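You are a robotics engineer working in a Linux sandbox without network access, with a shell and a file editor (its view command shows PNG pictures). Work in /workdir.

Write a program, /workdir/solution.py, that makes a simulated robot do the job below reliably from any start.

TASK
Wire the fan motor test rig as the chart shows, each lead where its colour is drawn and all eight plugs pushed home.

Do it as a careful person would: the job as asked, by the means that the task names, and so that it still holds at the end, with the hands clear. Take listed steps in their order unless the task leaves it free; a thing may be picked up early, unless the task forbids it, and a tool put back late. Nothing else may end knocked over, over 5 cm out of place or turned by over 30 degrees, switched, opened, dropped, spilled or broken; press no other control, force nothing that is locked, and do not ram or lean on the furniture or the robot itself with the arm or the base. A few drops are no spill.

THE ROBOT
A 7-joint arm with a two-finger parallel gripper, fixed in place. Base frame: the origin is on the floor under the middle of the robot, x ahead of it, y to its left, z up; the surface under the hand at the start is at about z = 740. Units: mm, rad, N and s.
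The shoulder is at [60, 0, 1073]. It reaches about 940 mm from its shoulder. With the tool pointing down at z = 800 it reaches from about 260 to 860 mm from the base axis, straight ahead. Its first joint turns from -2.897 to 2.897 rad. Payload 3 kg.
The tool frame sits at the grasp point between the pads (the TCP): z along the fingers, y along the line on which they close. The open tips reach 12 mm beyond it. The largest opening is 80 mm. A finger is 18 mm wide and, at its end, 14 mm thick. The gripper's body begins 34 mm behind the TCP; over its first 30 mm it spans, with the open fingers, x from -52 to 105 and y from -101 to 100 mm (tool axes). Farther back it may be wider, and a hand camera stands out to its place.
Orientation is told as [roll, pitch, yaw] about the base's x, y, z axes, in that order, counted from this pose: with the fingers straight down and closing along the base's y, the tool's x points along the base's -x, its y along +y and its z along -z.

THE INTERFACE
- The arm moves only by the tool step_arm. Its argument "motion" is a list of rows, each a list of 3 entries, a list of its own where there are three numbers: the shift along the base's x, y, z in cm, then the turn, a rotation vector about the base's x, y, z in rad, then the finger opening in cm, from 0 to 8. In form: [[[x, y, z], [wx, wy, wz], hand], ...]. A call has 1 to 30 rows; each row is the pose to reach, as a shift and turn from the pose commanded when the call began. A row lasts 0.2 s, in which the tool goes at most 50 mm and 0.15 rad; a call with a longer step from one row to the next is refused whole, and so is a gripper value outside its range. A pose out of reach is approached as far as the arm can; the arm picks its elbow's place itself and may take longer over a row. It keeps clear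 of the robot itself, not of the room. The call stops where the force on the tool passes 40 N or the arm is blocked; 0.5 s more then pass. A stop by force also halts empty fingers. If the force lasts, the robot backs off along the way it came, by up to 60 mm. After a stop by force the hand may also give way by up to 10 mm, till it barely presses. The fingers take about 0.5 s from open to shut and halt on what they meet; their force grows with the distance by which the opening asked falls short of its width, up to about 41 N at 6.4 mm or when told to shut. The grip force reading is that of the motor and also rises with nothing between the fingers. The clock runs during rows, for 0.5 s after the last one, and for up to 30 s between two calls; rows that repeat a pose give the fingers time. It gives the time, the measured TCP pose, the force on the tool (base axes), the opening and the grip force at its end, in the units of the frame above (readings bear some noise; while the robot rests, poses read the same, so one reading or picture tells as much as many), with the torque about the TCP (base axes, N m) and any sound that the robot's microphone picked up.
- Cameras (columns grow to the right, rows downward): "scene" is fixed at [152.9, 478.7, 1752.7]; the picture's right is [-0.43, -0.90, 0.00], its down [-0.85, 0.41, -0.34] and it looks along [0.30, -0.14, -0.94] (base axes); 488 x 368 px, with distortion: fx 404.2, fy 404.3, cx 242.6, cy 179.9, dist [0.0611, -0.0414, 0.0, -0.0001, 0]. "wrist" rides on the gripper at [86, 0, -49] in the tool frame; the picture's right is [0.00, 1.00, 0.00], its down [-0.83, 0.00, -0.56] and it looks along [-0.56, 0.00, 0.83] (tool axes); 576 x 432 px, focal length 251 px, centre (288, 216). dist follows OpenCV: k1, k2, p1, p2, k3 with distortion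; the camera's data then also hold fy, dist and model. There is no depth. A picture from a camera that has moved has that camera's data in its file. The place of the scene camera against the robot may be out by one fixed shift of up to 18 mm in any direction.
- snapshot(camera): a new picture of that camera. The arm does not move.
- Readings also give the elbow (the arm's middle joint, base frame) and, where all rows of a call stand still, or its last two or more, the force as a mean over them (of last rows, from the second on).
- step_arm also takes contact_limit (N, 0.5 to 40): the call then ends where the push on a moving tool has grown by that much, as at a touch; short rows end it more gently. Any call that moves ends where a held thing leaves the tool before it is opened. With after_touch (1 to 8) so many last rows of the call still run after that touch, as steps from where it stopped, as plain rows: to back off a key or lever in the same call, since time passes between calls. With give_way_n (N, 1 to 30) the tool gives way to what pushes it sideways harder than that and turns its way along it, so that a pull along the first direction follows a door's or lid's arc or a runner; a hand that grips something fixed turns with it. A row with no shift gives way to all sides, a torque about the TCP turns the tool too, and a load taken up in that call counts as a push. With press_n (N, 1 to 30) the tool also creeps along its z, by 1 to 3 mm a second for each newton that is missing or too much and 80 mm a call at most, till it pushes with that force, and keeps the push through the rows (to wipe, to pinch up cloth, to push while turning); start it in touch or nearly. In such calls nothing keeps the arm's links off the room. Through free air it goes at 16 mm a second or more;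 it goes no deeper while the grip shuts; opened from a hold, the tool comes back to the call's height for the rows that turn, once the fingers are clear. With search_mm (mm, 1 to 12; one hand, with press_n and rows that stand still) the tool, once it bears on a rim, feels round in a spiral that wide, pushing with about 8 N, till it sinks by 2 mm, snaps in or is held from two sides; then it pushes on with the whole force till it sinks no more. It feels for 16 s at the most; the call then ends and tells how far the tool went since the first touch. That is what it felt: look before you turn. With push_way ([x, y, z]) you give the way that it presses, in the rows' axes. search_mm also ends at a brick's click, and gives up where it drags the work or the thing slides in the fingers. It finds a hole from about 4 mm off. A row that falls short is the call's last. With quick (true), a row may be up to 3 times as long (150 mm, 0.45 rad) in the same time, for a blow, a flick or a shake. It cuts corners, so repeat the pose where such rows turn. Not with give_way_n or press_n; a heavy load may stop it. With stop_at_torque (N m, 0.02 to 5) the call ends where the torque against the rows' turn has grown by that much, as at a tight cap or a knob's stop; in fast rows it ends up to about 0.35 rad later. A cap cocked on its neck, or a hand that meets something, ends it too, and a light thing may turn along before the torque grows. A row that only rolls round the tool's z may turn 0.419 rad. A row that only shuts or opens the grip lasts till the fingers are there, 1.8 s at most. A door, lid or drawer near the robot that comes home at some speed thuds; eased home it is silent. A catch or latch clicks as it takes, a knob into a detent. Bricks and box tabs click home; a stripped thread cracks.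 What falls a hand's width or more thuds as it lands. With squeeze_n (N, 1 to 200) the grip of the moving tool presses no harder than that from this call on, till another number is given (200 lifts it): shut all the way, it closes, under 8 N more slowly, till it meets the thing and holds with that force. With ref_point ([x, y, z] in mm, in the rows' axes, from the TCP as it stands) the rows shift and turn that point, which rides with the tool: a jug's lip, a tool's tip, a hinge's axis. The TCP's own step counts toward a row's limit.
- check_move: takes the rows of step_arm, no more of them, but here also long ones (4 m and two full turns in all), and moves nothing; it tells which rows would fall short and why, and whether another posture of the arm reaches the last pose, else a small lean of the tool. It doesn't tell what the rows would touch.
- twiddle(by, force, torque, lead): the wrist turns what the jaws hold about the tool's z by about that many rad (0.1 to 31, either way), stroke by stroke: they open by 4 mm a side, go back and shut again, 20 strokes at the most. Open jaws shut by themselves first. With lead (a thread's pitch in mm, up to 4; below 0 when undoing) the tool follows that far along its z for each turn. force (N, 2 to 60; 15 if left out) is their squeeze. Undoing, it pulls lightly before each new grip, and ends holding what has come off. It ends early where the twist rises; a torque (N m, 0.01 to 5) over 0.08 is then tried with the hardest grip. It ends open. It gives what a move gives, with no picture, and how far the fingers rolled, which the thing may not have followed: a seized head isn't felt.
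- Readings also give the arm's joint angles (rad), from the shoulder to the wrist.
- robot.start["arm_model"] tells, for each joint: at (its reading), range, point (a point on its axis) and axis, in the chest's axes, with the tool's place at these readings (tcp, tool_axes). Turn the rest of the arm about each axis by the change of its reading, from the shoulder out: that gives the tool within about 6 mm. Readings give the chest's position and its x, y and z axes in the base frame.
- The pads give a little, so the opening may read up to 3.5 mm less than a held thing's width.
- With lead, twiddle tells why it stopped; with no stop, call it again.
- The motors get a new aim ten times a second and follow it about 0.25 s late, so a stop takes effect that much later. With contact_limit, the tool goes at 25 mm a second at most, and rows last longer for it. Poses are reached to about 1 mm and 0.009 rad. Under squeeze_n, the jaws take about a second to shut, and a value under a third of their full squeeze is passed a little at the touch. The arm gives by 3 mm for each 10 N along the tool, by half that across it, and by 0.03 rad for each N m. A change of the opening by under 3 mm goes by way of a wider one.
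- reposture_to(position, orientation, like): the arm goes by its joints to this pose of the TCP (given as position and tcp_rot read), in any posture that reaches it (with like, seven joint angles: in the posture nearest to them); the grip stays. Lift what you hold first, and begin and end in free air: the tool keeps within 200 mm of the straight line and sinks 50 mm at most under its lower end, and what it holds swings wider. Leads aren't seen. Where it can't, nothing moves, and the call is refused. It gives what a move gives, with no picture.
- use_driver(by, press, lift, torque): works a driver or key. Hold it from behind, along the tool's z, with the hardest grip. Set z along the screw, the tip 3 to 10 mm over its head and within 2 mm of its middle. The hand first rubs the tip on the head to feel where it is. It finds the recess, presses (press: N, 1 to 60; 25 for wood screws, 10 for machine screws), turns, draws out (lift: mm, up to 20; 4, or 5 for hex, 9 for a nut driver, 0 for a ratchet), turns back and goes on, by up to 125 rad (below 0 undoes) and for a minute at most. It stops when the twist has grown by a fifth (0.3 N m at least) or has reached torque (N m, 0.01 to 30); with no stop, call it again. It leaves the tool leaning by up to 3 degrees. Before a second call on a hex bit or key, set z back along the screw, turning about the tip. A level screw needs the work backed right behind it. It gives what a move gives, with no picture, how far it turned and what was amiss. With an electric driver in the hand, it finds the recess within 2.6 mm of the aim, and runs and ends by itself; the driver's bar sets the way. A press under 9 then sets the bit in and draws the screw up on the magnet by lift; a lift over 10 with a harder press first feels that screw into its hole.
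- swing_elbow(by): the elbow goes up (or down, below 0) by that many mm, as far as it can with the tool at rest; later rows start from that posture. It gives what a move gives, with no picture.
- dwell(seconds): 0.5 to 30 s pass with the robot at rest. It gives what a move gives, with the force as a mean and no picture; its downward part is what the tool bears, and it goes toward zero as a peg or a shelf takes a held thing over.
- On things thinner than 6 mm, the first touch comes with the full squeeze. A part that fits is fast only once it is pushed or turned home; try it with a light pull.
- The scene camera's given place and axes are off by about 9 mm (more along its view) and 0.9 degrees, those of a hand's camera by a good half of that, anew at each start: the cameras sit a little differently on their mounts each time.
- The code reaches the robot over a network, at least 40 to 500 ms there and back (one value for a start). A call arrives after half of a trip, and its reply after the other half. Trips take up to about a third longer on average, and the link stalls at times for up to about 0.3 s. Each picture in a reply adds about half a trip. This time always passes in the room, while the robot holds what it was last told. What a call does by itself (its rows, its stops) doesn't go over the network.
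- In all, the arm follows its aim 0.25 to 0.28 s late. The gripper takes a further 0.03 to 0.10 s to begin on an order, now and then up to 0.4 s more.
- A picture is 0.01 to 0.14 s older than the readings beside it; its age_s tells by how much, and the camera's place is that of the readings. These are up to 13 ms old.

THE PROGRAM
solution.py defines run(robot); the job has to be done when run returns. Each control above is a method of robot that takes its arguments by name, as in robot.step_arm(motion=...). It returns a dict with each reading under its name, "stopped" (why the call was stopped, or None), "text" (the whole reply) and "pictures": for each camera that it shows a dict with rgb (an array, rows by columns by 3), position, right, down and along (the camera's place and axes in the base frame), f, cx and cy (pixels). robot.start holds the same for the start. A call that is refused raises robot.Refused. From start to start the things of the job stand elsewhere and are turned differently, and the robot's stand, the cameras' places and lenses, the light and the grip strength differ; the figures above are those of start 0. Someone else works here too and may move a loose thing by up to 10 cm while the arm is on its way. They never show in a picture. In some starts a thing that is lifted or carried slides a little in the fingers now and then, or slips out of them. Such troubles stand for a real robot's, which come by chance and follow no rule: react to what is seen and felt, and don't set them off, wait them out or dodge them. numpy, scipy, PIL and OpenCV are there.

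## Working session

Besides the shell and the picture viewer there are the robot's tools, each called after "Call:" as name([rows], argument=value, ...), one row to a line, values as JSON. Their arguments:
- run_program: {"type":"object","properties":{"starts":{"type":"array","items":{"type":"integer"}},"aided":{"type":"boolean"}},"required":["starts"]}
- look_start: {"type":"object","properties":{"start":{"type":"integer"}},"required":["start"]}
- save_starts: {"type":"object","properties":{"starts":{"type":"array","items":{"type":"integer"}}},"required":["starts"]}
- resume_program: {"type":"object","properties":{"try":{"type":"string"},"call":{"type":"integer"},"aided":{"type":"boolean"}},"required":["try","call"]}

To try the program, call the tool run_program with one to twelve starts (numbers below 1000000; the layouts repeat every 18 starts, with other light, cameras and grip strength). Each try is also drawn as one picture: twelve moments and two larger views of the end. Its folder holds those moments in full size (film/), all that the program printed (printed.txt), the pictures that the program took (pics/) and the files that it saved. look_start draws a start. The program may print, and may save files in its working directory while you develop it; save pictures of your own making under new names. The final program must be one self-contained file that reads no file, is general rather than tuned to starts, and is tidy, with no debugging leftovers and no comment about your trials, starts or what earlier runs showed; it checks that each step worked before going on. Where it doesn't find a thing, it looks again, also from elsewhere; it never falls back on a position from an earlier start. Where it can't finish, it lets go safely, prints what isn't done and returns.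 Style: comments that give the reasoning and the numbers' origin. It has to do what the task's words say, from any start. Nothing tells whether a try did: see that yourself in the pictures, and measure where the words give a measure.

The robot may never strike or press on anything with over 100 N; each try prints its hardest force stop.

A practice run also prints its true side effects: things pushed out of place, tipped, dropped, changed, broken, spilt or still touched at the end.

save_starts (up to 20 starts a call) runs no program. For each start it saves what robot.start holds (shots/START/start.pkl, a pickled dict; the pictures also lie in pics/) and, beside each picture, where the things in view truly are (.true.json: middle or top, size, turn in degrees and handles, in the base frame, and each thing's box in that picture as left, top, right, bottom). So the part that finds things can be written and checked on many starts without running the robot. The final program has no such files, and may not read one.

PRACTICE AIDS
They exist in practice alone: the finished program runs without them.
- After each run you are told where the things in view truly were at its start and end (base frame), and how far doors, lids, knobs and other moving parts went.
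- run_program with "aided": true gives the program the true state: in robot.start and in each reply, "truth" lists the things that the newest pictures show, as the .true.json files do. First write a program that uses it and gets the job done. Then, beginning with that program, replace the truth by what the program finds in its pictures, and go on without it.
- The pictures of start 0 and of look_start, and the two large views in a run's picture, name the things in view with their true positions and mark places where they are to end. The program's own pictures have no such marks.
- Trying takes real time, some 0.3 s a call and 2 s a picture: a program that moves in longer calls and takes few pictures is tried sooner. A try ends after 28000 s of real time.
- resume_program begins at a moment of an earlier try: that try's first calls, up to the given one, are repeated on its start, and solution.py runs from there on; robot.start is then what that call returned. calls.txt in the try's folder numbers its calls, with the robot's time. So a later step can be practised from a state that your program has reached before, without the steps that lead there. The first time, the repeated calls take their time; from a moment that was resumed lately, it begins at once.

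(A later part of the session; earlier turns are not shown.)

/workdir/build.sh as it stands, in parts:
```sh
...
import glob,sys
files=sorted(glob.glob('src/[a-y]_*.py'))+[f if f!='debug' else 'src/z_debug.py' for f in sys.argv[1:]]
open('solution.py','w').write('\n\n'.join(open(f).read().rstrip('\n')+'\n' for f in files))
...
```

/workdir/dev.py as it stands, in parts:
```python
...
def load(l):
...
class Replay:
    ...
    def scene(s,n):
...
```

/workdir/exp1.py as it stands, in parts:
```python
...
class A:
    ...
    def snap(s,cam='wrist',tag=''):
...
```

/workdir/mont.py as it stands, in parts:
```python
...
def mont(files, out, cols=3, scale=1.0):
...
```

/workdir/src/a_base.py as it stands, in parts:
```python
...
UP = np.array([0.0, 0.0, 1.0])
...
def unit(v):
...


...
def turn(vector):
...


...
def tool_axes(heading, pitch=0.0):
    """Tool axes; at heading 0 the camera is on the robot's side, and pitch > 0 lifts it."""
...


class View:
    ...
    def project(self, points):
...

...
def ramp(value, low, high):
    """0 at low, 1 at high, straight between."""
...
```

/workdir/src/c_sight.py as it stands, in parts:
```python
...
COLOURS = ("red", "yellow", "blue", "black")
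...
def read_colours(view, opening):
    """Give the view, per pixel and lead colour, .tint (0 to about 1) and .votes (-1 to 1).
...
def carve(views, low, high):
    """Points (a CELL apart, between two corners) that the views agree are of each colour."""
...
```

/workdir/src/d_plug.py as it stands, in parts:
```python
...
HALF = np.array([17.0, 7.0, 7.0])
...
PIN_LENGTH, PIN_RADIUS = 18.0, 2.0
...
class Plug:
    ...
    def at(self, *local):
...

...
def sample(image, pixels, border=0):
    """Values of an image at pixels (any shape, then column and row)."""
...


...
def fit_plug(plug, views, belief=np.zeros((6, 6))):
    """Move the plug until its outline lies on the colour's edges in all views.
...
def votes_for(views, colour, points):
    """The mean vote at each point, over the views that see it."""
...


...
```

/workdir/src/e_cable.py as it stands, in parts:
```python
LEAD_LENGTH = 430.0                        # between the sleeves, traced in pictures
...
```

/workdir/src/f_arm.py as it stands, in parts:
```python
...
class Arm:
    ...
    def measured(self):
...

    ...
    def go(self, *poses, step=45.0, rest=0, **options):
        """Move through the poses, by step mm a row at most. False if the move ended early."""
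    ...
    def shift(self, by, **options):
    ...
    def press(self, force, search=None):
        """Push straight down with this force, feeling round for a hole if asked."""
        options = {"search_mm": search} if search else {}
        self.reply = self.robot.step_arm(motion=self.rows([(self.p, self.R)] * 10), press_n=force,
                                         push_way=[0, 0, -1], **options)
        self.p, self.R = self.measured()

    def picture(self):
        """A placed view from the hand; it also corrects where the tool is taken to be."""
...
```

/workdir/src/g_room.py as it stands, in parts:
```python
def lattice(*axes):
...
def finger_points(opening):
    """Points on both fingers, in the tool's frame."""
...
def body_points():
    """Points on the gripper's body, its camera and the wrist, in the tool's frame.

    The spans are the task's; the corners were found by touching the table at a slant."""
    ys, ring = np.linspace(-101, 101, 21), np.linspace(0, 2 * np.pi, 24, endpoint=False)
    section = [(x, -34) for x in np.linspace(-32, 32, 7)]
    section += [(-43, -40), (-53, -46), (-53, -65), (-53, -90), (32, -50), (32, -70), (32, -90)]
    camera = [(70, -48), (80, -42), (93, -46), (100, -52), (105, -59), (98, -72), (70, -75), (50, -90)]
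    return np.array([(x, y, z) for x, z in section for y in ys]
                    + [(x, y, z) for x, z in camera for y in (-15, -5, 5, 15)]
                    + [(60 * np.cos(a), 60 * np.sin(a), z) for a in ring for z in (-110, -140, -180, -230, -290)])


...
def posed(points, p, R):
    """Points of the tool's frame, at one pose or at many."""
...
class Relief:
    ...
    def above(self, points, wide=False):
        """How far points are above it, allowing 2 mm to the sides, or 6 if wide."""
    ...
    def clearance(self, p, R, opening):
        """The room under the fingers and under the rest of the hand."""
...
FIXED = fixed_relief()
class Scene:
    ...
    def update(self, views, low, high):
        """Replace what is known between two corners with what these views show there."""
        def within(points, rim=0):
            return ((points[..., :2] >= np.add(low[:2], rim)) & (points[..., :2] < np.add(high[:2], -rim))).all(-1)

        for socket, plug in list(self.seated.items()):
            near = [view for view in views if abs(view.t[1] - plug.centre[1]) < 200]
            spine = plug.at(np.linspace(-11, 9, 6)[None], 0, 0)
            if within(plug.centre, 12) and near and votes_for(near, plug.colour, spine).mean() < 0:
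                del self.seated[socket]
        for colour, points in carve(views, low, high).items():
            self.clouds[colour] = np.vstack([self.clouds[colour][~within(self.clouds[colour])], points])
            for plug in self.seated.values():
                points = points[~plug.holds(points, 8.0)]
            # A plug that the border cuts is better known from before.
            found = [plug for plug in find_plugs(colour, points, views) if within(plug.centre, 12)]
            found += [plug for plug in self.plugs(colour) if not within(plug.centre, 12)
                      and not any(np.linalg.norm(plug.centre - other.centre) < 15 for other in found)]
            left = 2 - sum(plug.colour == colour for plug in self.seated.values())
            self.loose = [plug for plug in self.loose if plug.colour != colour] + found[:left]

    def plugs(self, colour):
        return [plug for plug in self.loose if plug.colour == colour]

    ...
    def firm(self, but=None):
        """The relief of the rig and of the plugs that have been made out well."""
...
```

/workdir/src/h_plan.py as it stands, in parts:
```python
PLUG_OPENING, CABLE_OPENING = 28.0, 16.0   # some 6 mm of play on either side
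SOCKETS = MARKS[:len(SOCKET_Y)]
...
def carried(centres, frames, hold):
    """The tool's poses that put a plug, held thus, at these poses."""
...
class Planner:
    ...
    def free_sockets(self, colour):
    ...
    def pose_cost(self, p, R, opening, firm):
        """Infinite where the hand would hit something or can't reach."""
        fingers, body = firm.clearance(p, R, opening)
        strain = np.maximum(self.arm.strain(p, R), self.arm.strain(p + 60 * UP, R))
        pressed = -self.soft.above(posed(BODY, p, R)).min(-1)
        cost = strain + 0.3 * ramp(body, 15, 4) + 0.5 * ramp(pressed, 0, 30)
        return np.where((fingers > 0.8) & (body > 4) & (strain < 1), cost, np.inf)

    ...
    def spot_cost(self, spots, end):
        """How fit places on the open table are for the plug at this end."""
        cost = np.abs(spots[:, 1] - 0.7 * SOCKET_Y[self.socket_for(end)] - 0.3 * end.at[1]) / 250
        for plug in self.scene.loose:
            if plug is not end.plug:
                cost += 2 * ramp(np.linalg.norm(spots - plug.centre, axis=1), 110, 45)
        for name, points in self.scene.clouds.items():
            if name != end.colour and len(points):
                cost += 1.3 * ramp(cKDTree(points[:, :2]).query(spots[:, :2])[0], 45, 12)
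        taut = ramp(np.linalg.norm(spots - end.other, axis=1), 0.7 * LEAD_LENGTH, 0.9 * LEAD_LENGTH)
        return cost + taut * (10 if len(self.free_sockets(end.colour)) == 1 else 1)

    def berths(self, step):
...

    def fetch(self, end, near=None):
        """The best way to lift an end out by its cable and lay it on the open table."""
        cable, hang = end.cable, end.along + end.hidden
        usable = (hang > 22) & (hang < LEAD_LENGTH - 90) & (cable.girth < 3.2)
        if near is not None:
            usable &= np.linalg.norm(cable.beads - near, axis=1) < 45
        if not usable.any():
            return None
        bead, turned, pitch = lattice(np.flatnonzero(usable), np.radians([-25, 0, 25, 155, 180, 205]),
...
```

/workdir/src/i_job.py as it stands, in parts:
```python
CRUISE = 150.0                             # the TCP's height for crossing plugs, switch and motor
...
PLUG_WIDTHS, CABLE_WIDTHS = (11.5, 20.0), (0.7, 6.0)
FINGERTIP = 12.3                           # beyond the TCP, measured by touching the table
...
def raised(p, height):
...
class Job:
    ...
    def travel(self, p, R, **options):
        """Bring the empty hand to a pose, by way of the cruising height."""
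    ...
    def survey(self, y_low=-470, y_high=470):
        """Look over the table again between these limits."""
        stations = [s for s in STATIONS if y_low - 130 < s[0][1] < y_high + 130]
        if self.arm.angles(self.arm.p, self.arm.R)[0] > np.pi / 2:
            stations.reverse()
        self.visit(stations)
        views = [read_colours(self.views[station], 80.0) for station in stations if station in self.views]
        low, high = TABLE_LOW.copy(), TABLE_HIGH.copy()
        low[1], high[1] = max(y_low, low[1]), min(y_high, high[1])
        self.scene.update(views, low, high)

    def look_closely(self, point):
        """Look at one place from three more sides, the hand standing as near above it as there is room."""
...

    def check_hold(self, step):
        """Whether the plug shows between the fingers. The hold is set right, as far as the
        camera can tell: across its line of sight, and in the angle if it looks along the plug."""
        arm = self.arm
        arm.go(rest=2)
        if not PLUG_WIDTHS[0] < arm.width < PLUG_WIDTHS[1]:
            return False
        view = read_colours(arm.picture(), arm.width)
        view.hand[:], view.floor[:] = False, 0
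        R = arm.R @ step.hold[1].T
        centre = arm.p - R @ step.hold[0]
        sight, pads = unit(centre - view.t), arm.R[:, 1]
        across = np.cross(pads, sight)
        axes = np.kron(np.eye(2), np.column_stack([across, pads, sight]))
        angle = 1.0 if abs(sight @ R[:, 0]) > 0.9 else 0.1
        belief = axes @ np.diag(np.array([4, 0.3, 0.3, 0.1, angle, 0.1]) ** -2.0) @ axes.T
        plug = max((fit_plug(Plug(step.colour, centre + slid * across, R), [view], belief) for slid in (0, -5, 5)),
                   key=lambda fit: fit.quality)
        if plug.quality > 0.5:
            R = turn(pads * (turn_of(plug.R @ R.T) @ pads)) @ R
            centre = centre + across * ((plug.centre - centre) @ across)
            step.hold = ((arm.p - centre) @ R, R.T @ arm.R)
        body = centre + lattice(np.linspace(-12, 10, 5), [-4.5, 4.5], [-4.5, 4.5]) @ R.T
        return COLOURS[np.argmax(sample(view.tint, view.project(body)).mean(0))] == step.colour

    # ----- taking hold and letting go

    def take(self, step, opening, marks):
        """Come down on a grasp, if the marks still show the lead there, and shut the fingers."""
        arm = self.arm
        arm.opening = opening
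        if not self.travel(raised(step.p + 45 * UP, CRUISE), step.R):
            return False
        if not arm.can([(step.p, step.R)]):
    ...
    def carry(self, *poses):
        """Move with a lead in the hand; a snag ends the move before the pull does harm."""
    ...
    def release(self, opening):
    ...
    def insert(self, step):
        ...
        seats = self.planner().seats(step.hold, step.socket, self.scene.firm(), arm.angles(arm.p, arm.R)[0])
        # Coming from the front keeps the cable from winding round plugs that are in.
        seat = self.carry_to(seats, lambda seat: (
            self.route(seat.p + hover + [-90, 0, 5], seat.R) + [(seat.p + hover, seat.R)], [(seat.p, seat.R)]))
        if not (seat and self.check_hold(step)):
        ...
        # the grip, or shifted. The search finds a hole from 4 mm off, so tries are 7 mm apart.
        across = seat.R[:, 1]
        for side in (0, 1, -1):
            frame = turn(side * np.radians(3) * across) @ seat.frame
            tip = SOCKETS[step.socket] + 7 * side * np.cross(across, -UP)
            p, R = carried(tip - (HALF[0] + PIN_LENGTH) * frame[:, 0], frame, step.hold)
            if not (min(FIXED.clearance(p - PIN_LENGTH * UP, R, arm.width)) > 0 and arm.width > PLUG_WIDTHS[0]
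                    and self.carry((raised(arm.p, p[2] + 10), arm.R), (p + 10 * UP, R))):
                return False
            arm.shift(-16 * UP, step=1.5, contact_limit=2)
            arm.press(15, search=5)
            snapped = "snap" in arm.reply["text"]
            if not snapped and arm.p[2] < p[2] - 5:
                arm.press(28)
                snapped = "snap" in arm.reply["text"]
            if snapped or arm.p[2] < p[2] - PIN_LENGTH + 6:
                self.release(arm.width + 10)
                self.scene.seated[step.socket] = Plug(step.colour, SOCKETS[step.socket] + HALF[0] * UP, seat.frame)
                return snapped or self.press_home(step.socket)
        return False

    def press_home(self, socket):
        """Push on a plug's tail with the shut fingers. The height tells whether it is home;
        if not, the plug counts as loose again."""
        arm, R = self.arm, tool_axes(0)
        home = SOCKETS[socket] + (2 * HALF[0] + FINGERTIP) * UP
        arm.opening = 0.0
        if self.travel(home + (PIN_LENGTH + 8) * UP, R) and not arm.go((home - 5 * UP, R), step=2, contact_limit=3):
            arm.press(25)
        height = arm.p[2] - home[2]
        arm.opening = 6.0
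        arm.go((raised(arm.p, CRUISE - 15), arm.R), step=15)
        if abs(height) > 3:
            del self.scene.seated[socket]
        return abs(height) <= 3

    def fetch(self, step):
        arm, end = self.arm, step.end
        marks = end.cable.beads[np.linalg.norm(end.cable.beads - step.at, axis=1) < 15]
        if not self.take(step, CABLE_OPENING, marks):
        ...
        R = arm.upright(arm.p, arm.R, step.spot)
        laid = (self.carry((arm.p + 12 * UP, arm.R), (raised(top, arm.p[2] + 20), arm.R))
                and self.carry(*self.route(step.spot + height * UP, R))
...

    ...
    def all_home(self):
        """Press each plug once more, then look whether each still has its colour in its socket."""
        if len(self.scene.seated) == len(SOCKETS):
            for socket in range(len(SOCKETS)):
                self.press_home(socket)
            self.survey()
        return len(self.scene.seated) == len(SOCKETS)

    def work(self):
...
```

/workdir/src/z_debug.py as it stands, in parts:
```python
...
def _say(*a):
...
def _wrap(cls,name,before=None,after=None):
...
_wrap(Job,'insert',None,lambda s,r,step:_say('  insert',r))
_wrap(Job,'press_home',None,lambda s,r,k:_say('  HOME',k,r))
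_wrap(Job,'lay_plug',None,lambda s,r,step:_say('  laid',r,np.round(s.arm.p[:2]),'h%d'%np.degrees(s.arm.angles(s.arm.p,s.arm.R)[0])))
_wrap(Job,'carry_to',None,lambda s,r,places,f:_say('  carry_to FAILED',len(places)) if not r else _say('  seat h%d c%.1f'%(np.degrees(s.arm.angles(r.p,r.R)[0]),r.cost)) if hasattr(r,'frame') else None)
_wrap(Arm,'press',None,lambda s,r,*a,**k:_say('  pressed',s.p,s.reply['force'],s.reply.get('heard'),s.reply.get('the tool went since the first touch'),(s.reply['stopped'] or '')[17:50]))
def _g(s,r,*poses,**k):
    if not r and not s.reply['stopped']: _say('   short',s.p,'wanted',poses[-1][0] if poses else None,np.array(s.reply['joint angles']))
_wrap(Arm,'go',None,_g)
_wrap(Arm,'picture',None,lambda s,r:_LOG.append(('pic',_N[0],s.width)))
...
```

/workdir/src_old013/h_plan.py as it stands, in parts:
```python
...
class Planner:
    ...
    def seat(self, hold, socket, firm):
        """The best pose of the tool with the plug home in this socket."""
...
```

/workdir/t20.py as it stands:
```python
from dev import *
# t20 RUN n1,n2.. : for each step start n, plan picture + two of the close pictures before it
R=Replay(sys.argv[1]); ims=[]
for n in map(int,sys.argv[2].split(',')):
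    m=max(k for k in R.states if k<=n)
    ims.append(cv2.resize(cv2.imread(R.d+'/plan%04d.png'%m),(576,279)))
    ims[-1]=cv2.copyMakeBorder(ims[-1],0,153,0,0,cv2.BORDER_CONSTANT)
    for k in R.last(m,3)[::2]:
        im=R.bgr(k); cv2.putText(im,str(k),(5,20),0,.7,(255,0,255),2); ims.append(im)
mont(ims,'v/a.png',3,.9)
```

```bash
cd /workdir; python t23.py 017_0 161,198 black;  python t20.py 017_0 198; cp v/a.png v/b.png; python t20.py 017_13 293; python - <<'E'
import cv2,numpy as np
cv2.imwrite('v/a.png',np.vstack([cv2.imread('v/b.png'),cv2.imread('v/a.png')]))
E
sed -n '/^\[293 /,/->/p' runs/017_start13/log.txt | cut -c1-220
```

```text
161 end [-159.    0.    7.] ('q0.56 s1.4', array([-0.16, -0.99, -0.05]), array([ 0.91, -0.13, -0.39]))
     connect c3.85 a55 h80 off8 cab0.43 strain0.00 roll-0.50 [-14.    0.   10.2]
     connect c5.24 a-76 h-97 off-149 cab0.43 strain0.82 roll-0.15 [-12.    0.   10.2]
     lay_out c5.84 a90 h81 off41 cab0.46 strain0.00 roll0.07 [-8.5  0.   8.8]
     lay_out c6.06 a55 h80 off8 cab0.43 strain0.00 roll-0.50 [-14.    0.   10.2]
161 end [-50. -90.  22.] None
198 end [-159.   -0.    7.] ('q0.58 s1.1', array([-0.16, -0.99,  0.  ]), array([ 0.99, -0.16, -0.  ]))
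     lay_out c5.67 a90 h80 off36 cab0.45 strain0.00 roll-0.00 [-14.    0.   10.2]
     lay_out c5.93 a-100 h-99 off-128 cab0.47 strain0.15 roll0.26 [-14.    0.    7.5]
198 end [-50. -90.  22.] None
[293 619s] STEP fetch red c3.9 at[-40 299  12] h153 t24 hang60(hid0) end[ 12 315   7] pz15.6 spot[-221.9  224.7] 
[301 636s]   take True w 3.2 off [ 0.3 -1.   1.1]
[302 636s]    stop: CONTACT  F [-3.4, -1.5, 3.0] w 3.2
[302 639s]   set_down [-37.3 303.4  57.9] w 3.2
[303 639s]    stop: CONTACT  F [-4.5, -2.3, 0.6] w 3.2
[305 645s]   -> False q [ 0.9  0.6  0.3  1.8 -0.9  0.6 -1.6]
```

View /workdir/v/a.png

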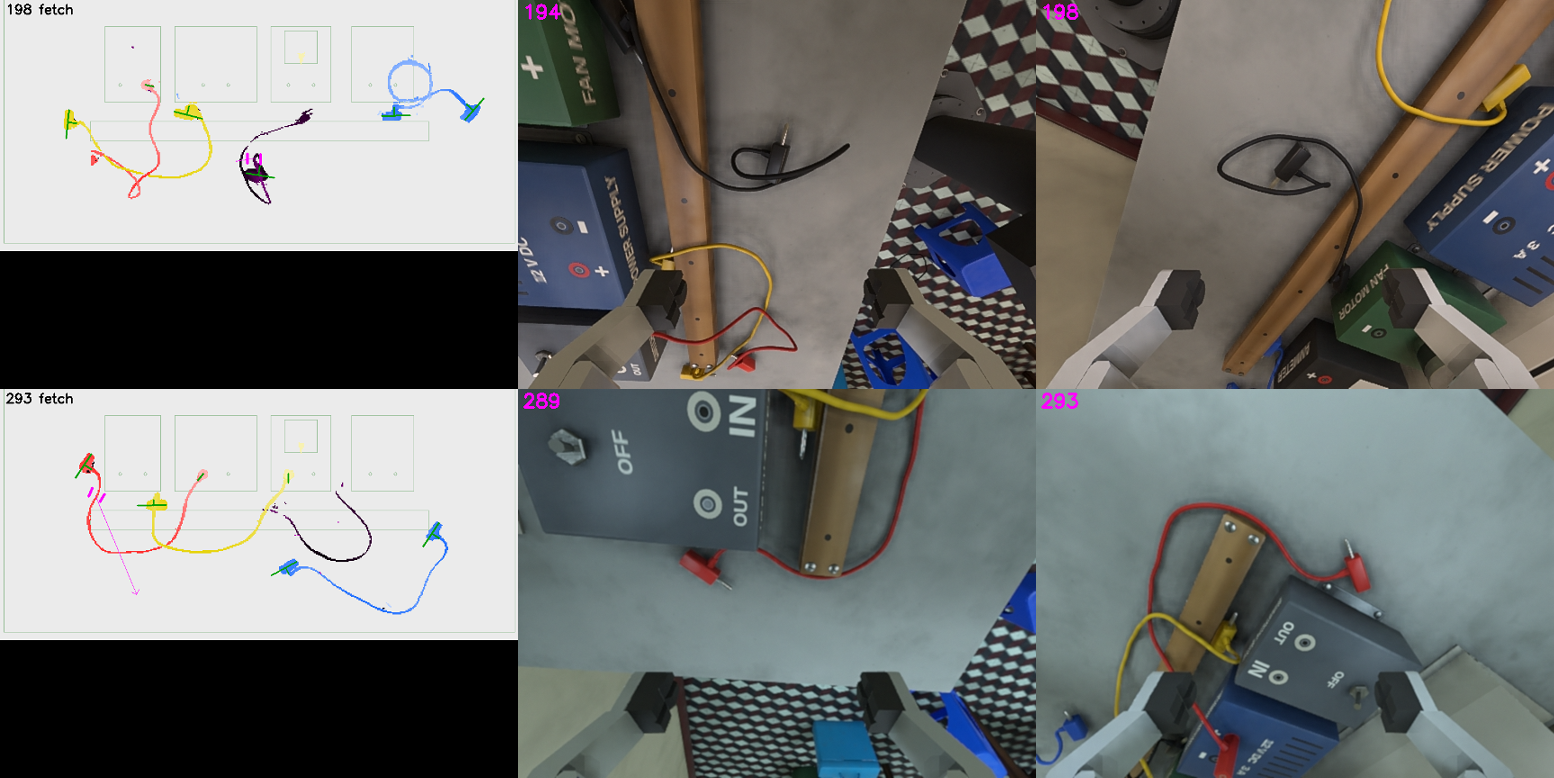

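```bash
cd /workdir; python - <<'E'
s=open('src/i_job.py').read()
a=s.index('    def check_hold('); b=s.index('    # ----- taking hold')
s=s[:a]+'''    def check_hold(self, step):
        """Whether the plug still shows between the fingers. If it has slid across the camera's
        line of sight, which is all that one picture can tell, the hold is set right."""
        arm = self.arm
        arm.go(rest=2)
        if not PLUG_WIDTHS[0] < arm.width < PLUG_WIDTHS[1]:
            return False
        view = read_colours(arm.picture(), arm.width)
        view.hand[:], view.floor[:] = False, 0
        R = arm.R @ step.hold[1].T
        centre = arm.p - R @ step.hold[0]
        across = unit(np.cross(arm.R[:, 1], centre - view.t))
        belief = np.diag([10.0] * 3 + [100.0] * 3)
        belief[:3, :3] -= 9.94 * np.outer(across, across)
        # Gloss can fake an edge, so a pose farther off has to fit clearly better.
        plug = max((fit_plug(Plug(step.colour, centre + slid * across, R), [view], belief) for slid in (0, -6, 6)),
                   key=lambda fit: fit.quality - 0.025 * np.linalg.norm(fit.centre - centre))
        if plug.quality > 0.5 and np.linalg.norm(plug.centre - centre) > 2.5:
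            centre = plug.centre
            step.hold = ((arm.p - centre) @ R, step.hold[1])
        body = centre + lattice(np.linspace(-12, 10, 5), [-4.5, 4.5], [-4.5, 4.5]) @ R.T
        return COLOURS[np.argmax(sample(view.tint, view.project(body)).mean(0))] == step.colour

'''+s[b:]
a=s.index("        across = seat.R[:, 1]"); b=s.index('    def fetch(')
s=s[:a]+'''        across = seat.R[:, 1]
        for side in (0, 1, -1):
            frame = turn(side * np.radians(3) * across) @ seat.frame
            tip = SOCKETS[step.socket] + 7 * side * np.cross(across, -UP)
            p, R = carried(tip - (HALF[0] + PIN_LENGTH) * frame[:, 0], frame, step.hold)
            if not (min(FIXED.clearance(p - PIN_LENGTH * UP, R, arm.width)) > 0 and arm.width > PLUG_WIDTHS[0]
                    and self.carry((p + 12 * UP, R))):
                return False
            arm.shift(-20 * UP, step=1.5, contact_limit=2)
            # The socket's spring takes up to 25 N, too much for a pin that is still on the rim.
            snapped = arm.press(15, search=5) or (arm.p[2] < p[2] - 5 and arm.press(28))
            arm.press(1)
            # With no snap, a pin that resists a light pull is in all the same.
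            if snapped or not arm.go((raised(arm.p, p[2] + 12), arm.R), step=3, contact_limit=5):
                self.release(arm.width + 10)
                self.scene.seated[step.socket] = Plug(step.colour, SOCKETS[step.socket] + HALF[0] * UP, seat.frame)
                return snapped or self.press_home(step.socket)
        return False

    def press_home(self, socket):
        """Push on a plug's tail with the shut fingers. The height tells whether it is home;
        if not, the plug counts as loose again."""
        arm, R = self.arm, tool_axes(0)
        home = SOCKETS[socket] + (2 * HALF[0] + FINGERTIP) * UP
        arm.opening = 0.0
        if self.travel(home + (PIN_LENGTH + 8) * UP, R):
            arm.picture()
            # The arm gives by 3 mm for each 10 N, so 9 mm too deep make about 25 N.
            arm.go((home + 3 * UP, R), step=3, contact_limit=25)
            arm.go((home - 9 * UP, R), step=1, rest=2, contact_limit=25)
        height = arm.measured()[0][2] - home[2]
        arm.go((raised(arm.p, CRUISE - 15), arm.R), step=15)
        arm.opening = PLUG_OPENING
        if abs(height) > 3:
            del self.scene.seated[socket]
        return abs(height) <= 3

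'''+s[b:]
s=s.replace('''        self.scene.update(views, low, high)

    def look_closely''','''        # Black on black is hard to see, so a finger decides whether a plug has come out.
        if not all([self.press_home(socket) for socket in self.scene.unseen(views, low[1], high[1])]):
            return self.survey()
        self.scene.update(views, low, high)

    def look_closely''')
s=s.replace("self.carry((arm.p + 12 * UP, arm.R), (raised(top, arm.p[2] + 20), arm.R))","self.carry((raised(arm.p + 12 * UP, 90), arm.R), (raised(top, arm.p[2] + 20), arm.R))")
s=s.replace('''        """Press each plug once more, then look whether each still has its colour in its socket."""
        if len(self.scene.seated) == len(SOCKETS):
            for socket in range(len(SOCKETS)):
                self.press_home(socket)
            self.survey()
        return len(self.scene.seated) == len(SOCKETS)
''','''        """Once all plugs are in, press each again: later work may have tugged at it."""
        if len(self.scene.seated) == len(SOCKETS) and not all([self.press_home(k) for k in range(len(SOCKETS))]):
            self.survey()
        return len(self.scene.seated) == len(SOCKETS)
''')
open('src/i_job.py','w').write(s)

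s=open('src/f_arm.py').read()
s=s.replace('''        """Push straight down with this force, feeling round for a hole if asked."""''','''        """Push straight down with this force, feeling round for a hole if asked. True at a snap."""''')
s=s.replace('''push_way=[0, 0, -1], **options)
        self.p, self.R = self.measured()
''','''push_way=[0, 0, -1], **options)
        self.p, self.R = self.measured()
        return "snap" in self.reply["text"]
''')
open('src/f_arm.py','w').write(s)

s=open('src/g_room.py').read()
a=s.index("        for socket, plug in list(self.seated.items()):"); b=s.index("        for colour, points in carve(")
s=s[:a]+s[b:]
s=s.replace('''    def plugs(self, colour):
''','''    def unseen(self, views, y_low, y_high):
        """The sockets between these limits in which the views don't show the plug that should be there."""
        def votes(plug):
            near = [view for view in views if abs(view.t[1] - plug.centre[1]) < 200]
            return votes_for(near, plug.colour, plug.at(np.linspace(-11, 9, 6)[None], 0, 0)).mean() if near else 1

        return [socket for socket, plug in self.seated.items() if y_low < plug.centre[1] < y_high and votes(plug) < -0.15]

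    def plugs(self, colour):
''')
s=s.replace("(105, -59), (98, -72), (70, -75), (50, -90)]","(105, -59), (114, -70), (112, -88), (70, -75), (50, -90)]")
s=s.replace("for y in (-15, -5, 5, 15)]","for y in (-17, -6, 6, 17)]")
open('src/g_room.py','w').write(s)

s=open('src/h_plan.py').read()
s=s.replace('''        cost = strain + 0.3 * ramp(body, 15, 4) + 0.5 * ramp(pressed, 0, 30)
''','''        tight = firm.above(posed(finger_points(opening), p, R), wide=True).min(-1) < -2
        cost = strain + 0.5 * ramp(body, 15, 4) + 0.5 * ramp(pressed, 0, 30) + 0.6 * tight
''')
s=s.replace('''        taut = ramp(np.linalg.norm(spots - end.other, axis=1), 0.7 * LEAD_LENGTH, 0.9 * LEAD_LENGTH)
        return cost + taut * (10 if len(self.free_sockets(end.colour)) == 1 else 1)
''','''        # A slack lead coils up over its plug; a taut one drags its other end, or pulls at a socket.
        stretch = np.linalg.norm(spots - end.other, axis=1) / LEAD_LENGTH
        anchored = len(self.free_sockets(end.colour)) == 1
        return cost + ramp(stretch, 0.6, 0.25) + ramp(stretch, 0.7, 0.9) * (10 if anchored else 1)
''')
open('src/h_plan.py','w').write(s)
s=open('src/z_debug.py').read()
s=s.replace("_wrap(Arm,'press',None,lambda s,r,*a,**k:_say('  pressed',s.p,s.reply['force'],s.reply.get('heard'),s.reply.get('the tool went since the first touch'),(s.reply['stopped'] or '')[17:50]))",
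"_wrap(Arm,'press',None,lambda s,r,f,**k:_say('  P%d z%.1f F%d'%(f,s.p[2],s.reply['force'][2]),s.reply.get('heard',''),np.round(s.reply.get('the tool went since the first touch',[])).astype(int) if k else ''))")
s=s.replace("_wrap(Job,'press_home',None,lambda s,r,k:_say('  HOME',k,r))\n","_wrap(Job,'press_home',None,lambda s,r,k:_say('  HOME',k,r,_HH[0]))\n_HH=[0]\n")
s=s.replace("def _g(s,r,*poses,**k):\n","def _g(s,r,*poses,**k):\n    if k.get('contact_limit')==25: _HH[0]='%.1f F%d'%(s.measured()[0][2]-98.3,s.reply['force'][2])\n")
open('src/z_debug.py','w').write(s)
E
python - <<'E'
from dev import *
ims=[]
for l in (0,1,5,10,12,15):
    V,rig,d=load(l); ims.append(V[1].rgb[...,::-1].copy())
mont(ims,'v/a.png',3,.9)
E
cat src/c_sight.py | sed -n 1,75p
```

```text
# What stands fixed on the table, as boxes (x, y and z ranges) in the rig's frame.
TABLE_X, TABLE_Y = (-290.0, 330.0), (-468.0, 468.0)
SOLIDS = {"table": (TABLE_X, TABLE_Y, (-30.0, 0.0)),
          "rail": (RAIL_X, RAIL_Y, (0.0, RAIL_TOP)),
          **{name: (BOX_X, ys, (0.0, BOX_TOP)) for name, ys in BOX_Y.items()},
          "rotor": ((39.0, 99.0), (-106.0, -46.0), (BOX_TOP, 95.0))}
SURFACE = {name: i for i, name in enumerate(SOLIDS)}
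COLOURS = ("red", "yellow", "blue", "black")
CELL = 2.0                                 # the grid for carving: half a cable's thickness


def ground(points):
    """The height of the fixed things under each point."""
    x, y = points[..., 0], points[..., 1]
    return np.max([top * ((x > x0) & (x < x1) & (y > y0) & (y < y1))
                   for (x0, x1), (y0, y1), (_, top) in SOLIDS.values()], 0)


def cast(view):
    """For each pixel, the fixed surface that it shows (-1: none) and the point on it."""
    cols, rows = np.meshgrid(np.arange(view.size[0]), np.arange(view.size[1]))
    rays = view.rays(np.dstack([cols, rows])).astype("f4").transpose(2, 0, 1).copy()
    step = 1 / np.where(np.abs(rays) < 1e-6, np.float32(1e-6), rays)
    nearest, surface = np.full(cols.shape, 1e4, "f4"), np.full(cols.shape, -1, "i1")
    for index, box in enumerate(SOLIDS.values()):
        a, b = ((np.array(box)[:, k] - view.t).astype("f4")[:, None, None] * step for k in (0, 1))
        enter, leave = np.minimum(a, b).max(0), np.maximum(a, b).min(0)
        hit = (enter < leave) & (enter > 0) & (enter < nearest)
        nearest[hit], surface[hit] = enter[hit], index
    return surface, view.t.astype("f4")[:, None, None] + nearest * rays


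def hand_mask(view, opening, rim=2.0):
    """Pixels that the fingers and the gripper's body cover, with a rim in mm."""
    # Sections through a finger (z, inner y, outer y), from its outline in pictures.
    sections = ((12 + rim, 0, 14), (-9, 0, 14), (-28, 10, 25), (-45, 10, 27))
    blocks = [[(x, side * (opening / 2 + y), z) for z, inner, outer in pair
               for y in (inner - rim, outer + rim) for x in (-9 - rim, 9 + rim)]
              for pair in zip(sections, sections[1:]) for side in (-1, 1)]
    blocks.append([(x, y, z) for x in (-35, 25) for y in (-101, 101) for z in (-34, -44)])
    mask = np.zeros(view.size[::-1], np.uint8)
    for block in blocks:
        pixels = view.project(np.array(block) @ view.tool_R.T + view.tool_p)
        cv2.fillConvexPoly(mask, cv2.convexHull(np.round(pixels).astype(np.int32)), 1)
    return mask > 0


def shade(x, y):
    """How much darker (in log units) the table is near the rail, the boxes and the wall."""
    total = 0.3 * np.exp(-np.abs(y - TABLE_Y[0]) / 15)
    for name in ("rail", *BOX_Y):
        (x0, x1), (y0, y1), _ = SOLIDS[name]
        away = np.hypot(x - np.clip(x, x0, x1), y - np.clip(y, y0, y1))
        total = total + (0.6 * np.exp(-away / 13) if name == "rail" else 0.85 * np.exp(-away / 28))
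    return total


def balanced(view, grey):
    """Log colours against the grey pixels: (redness, yellowness, brightness)."""
    light = np.log(cv2.GaussianBlur(view.rgb.astype("f4"), (0, 0), 0.6) + 4)
    r, g, b = (light - np.median(light[grey], 0)).transpose(2, 0, 1)
    return r - g, g - b, (r + g + b) / 3


def grown(pixels, size=5):
    return cv2.dilate(pixels.astype("u1"), np.ones((size, size), "u1")) > 0


def read_colours(view, opening):
    """Give the view, per pixel and lead colour, .tint (0 to about 1) and .votes (-1 to 1).

    Against the grey table, (redness, yellowness) is about (1.25, 0.1) for the red
    lead, (0.2, 1.6) for the yellow, (-0.55, -0.75) for the blue, (0.25, 0.35) for
    the rail and (-0.2, -0.35) for the supply; the limits lie between these. The
    black lead is darker than the table by about 1.6."""
```

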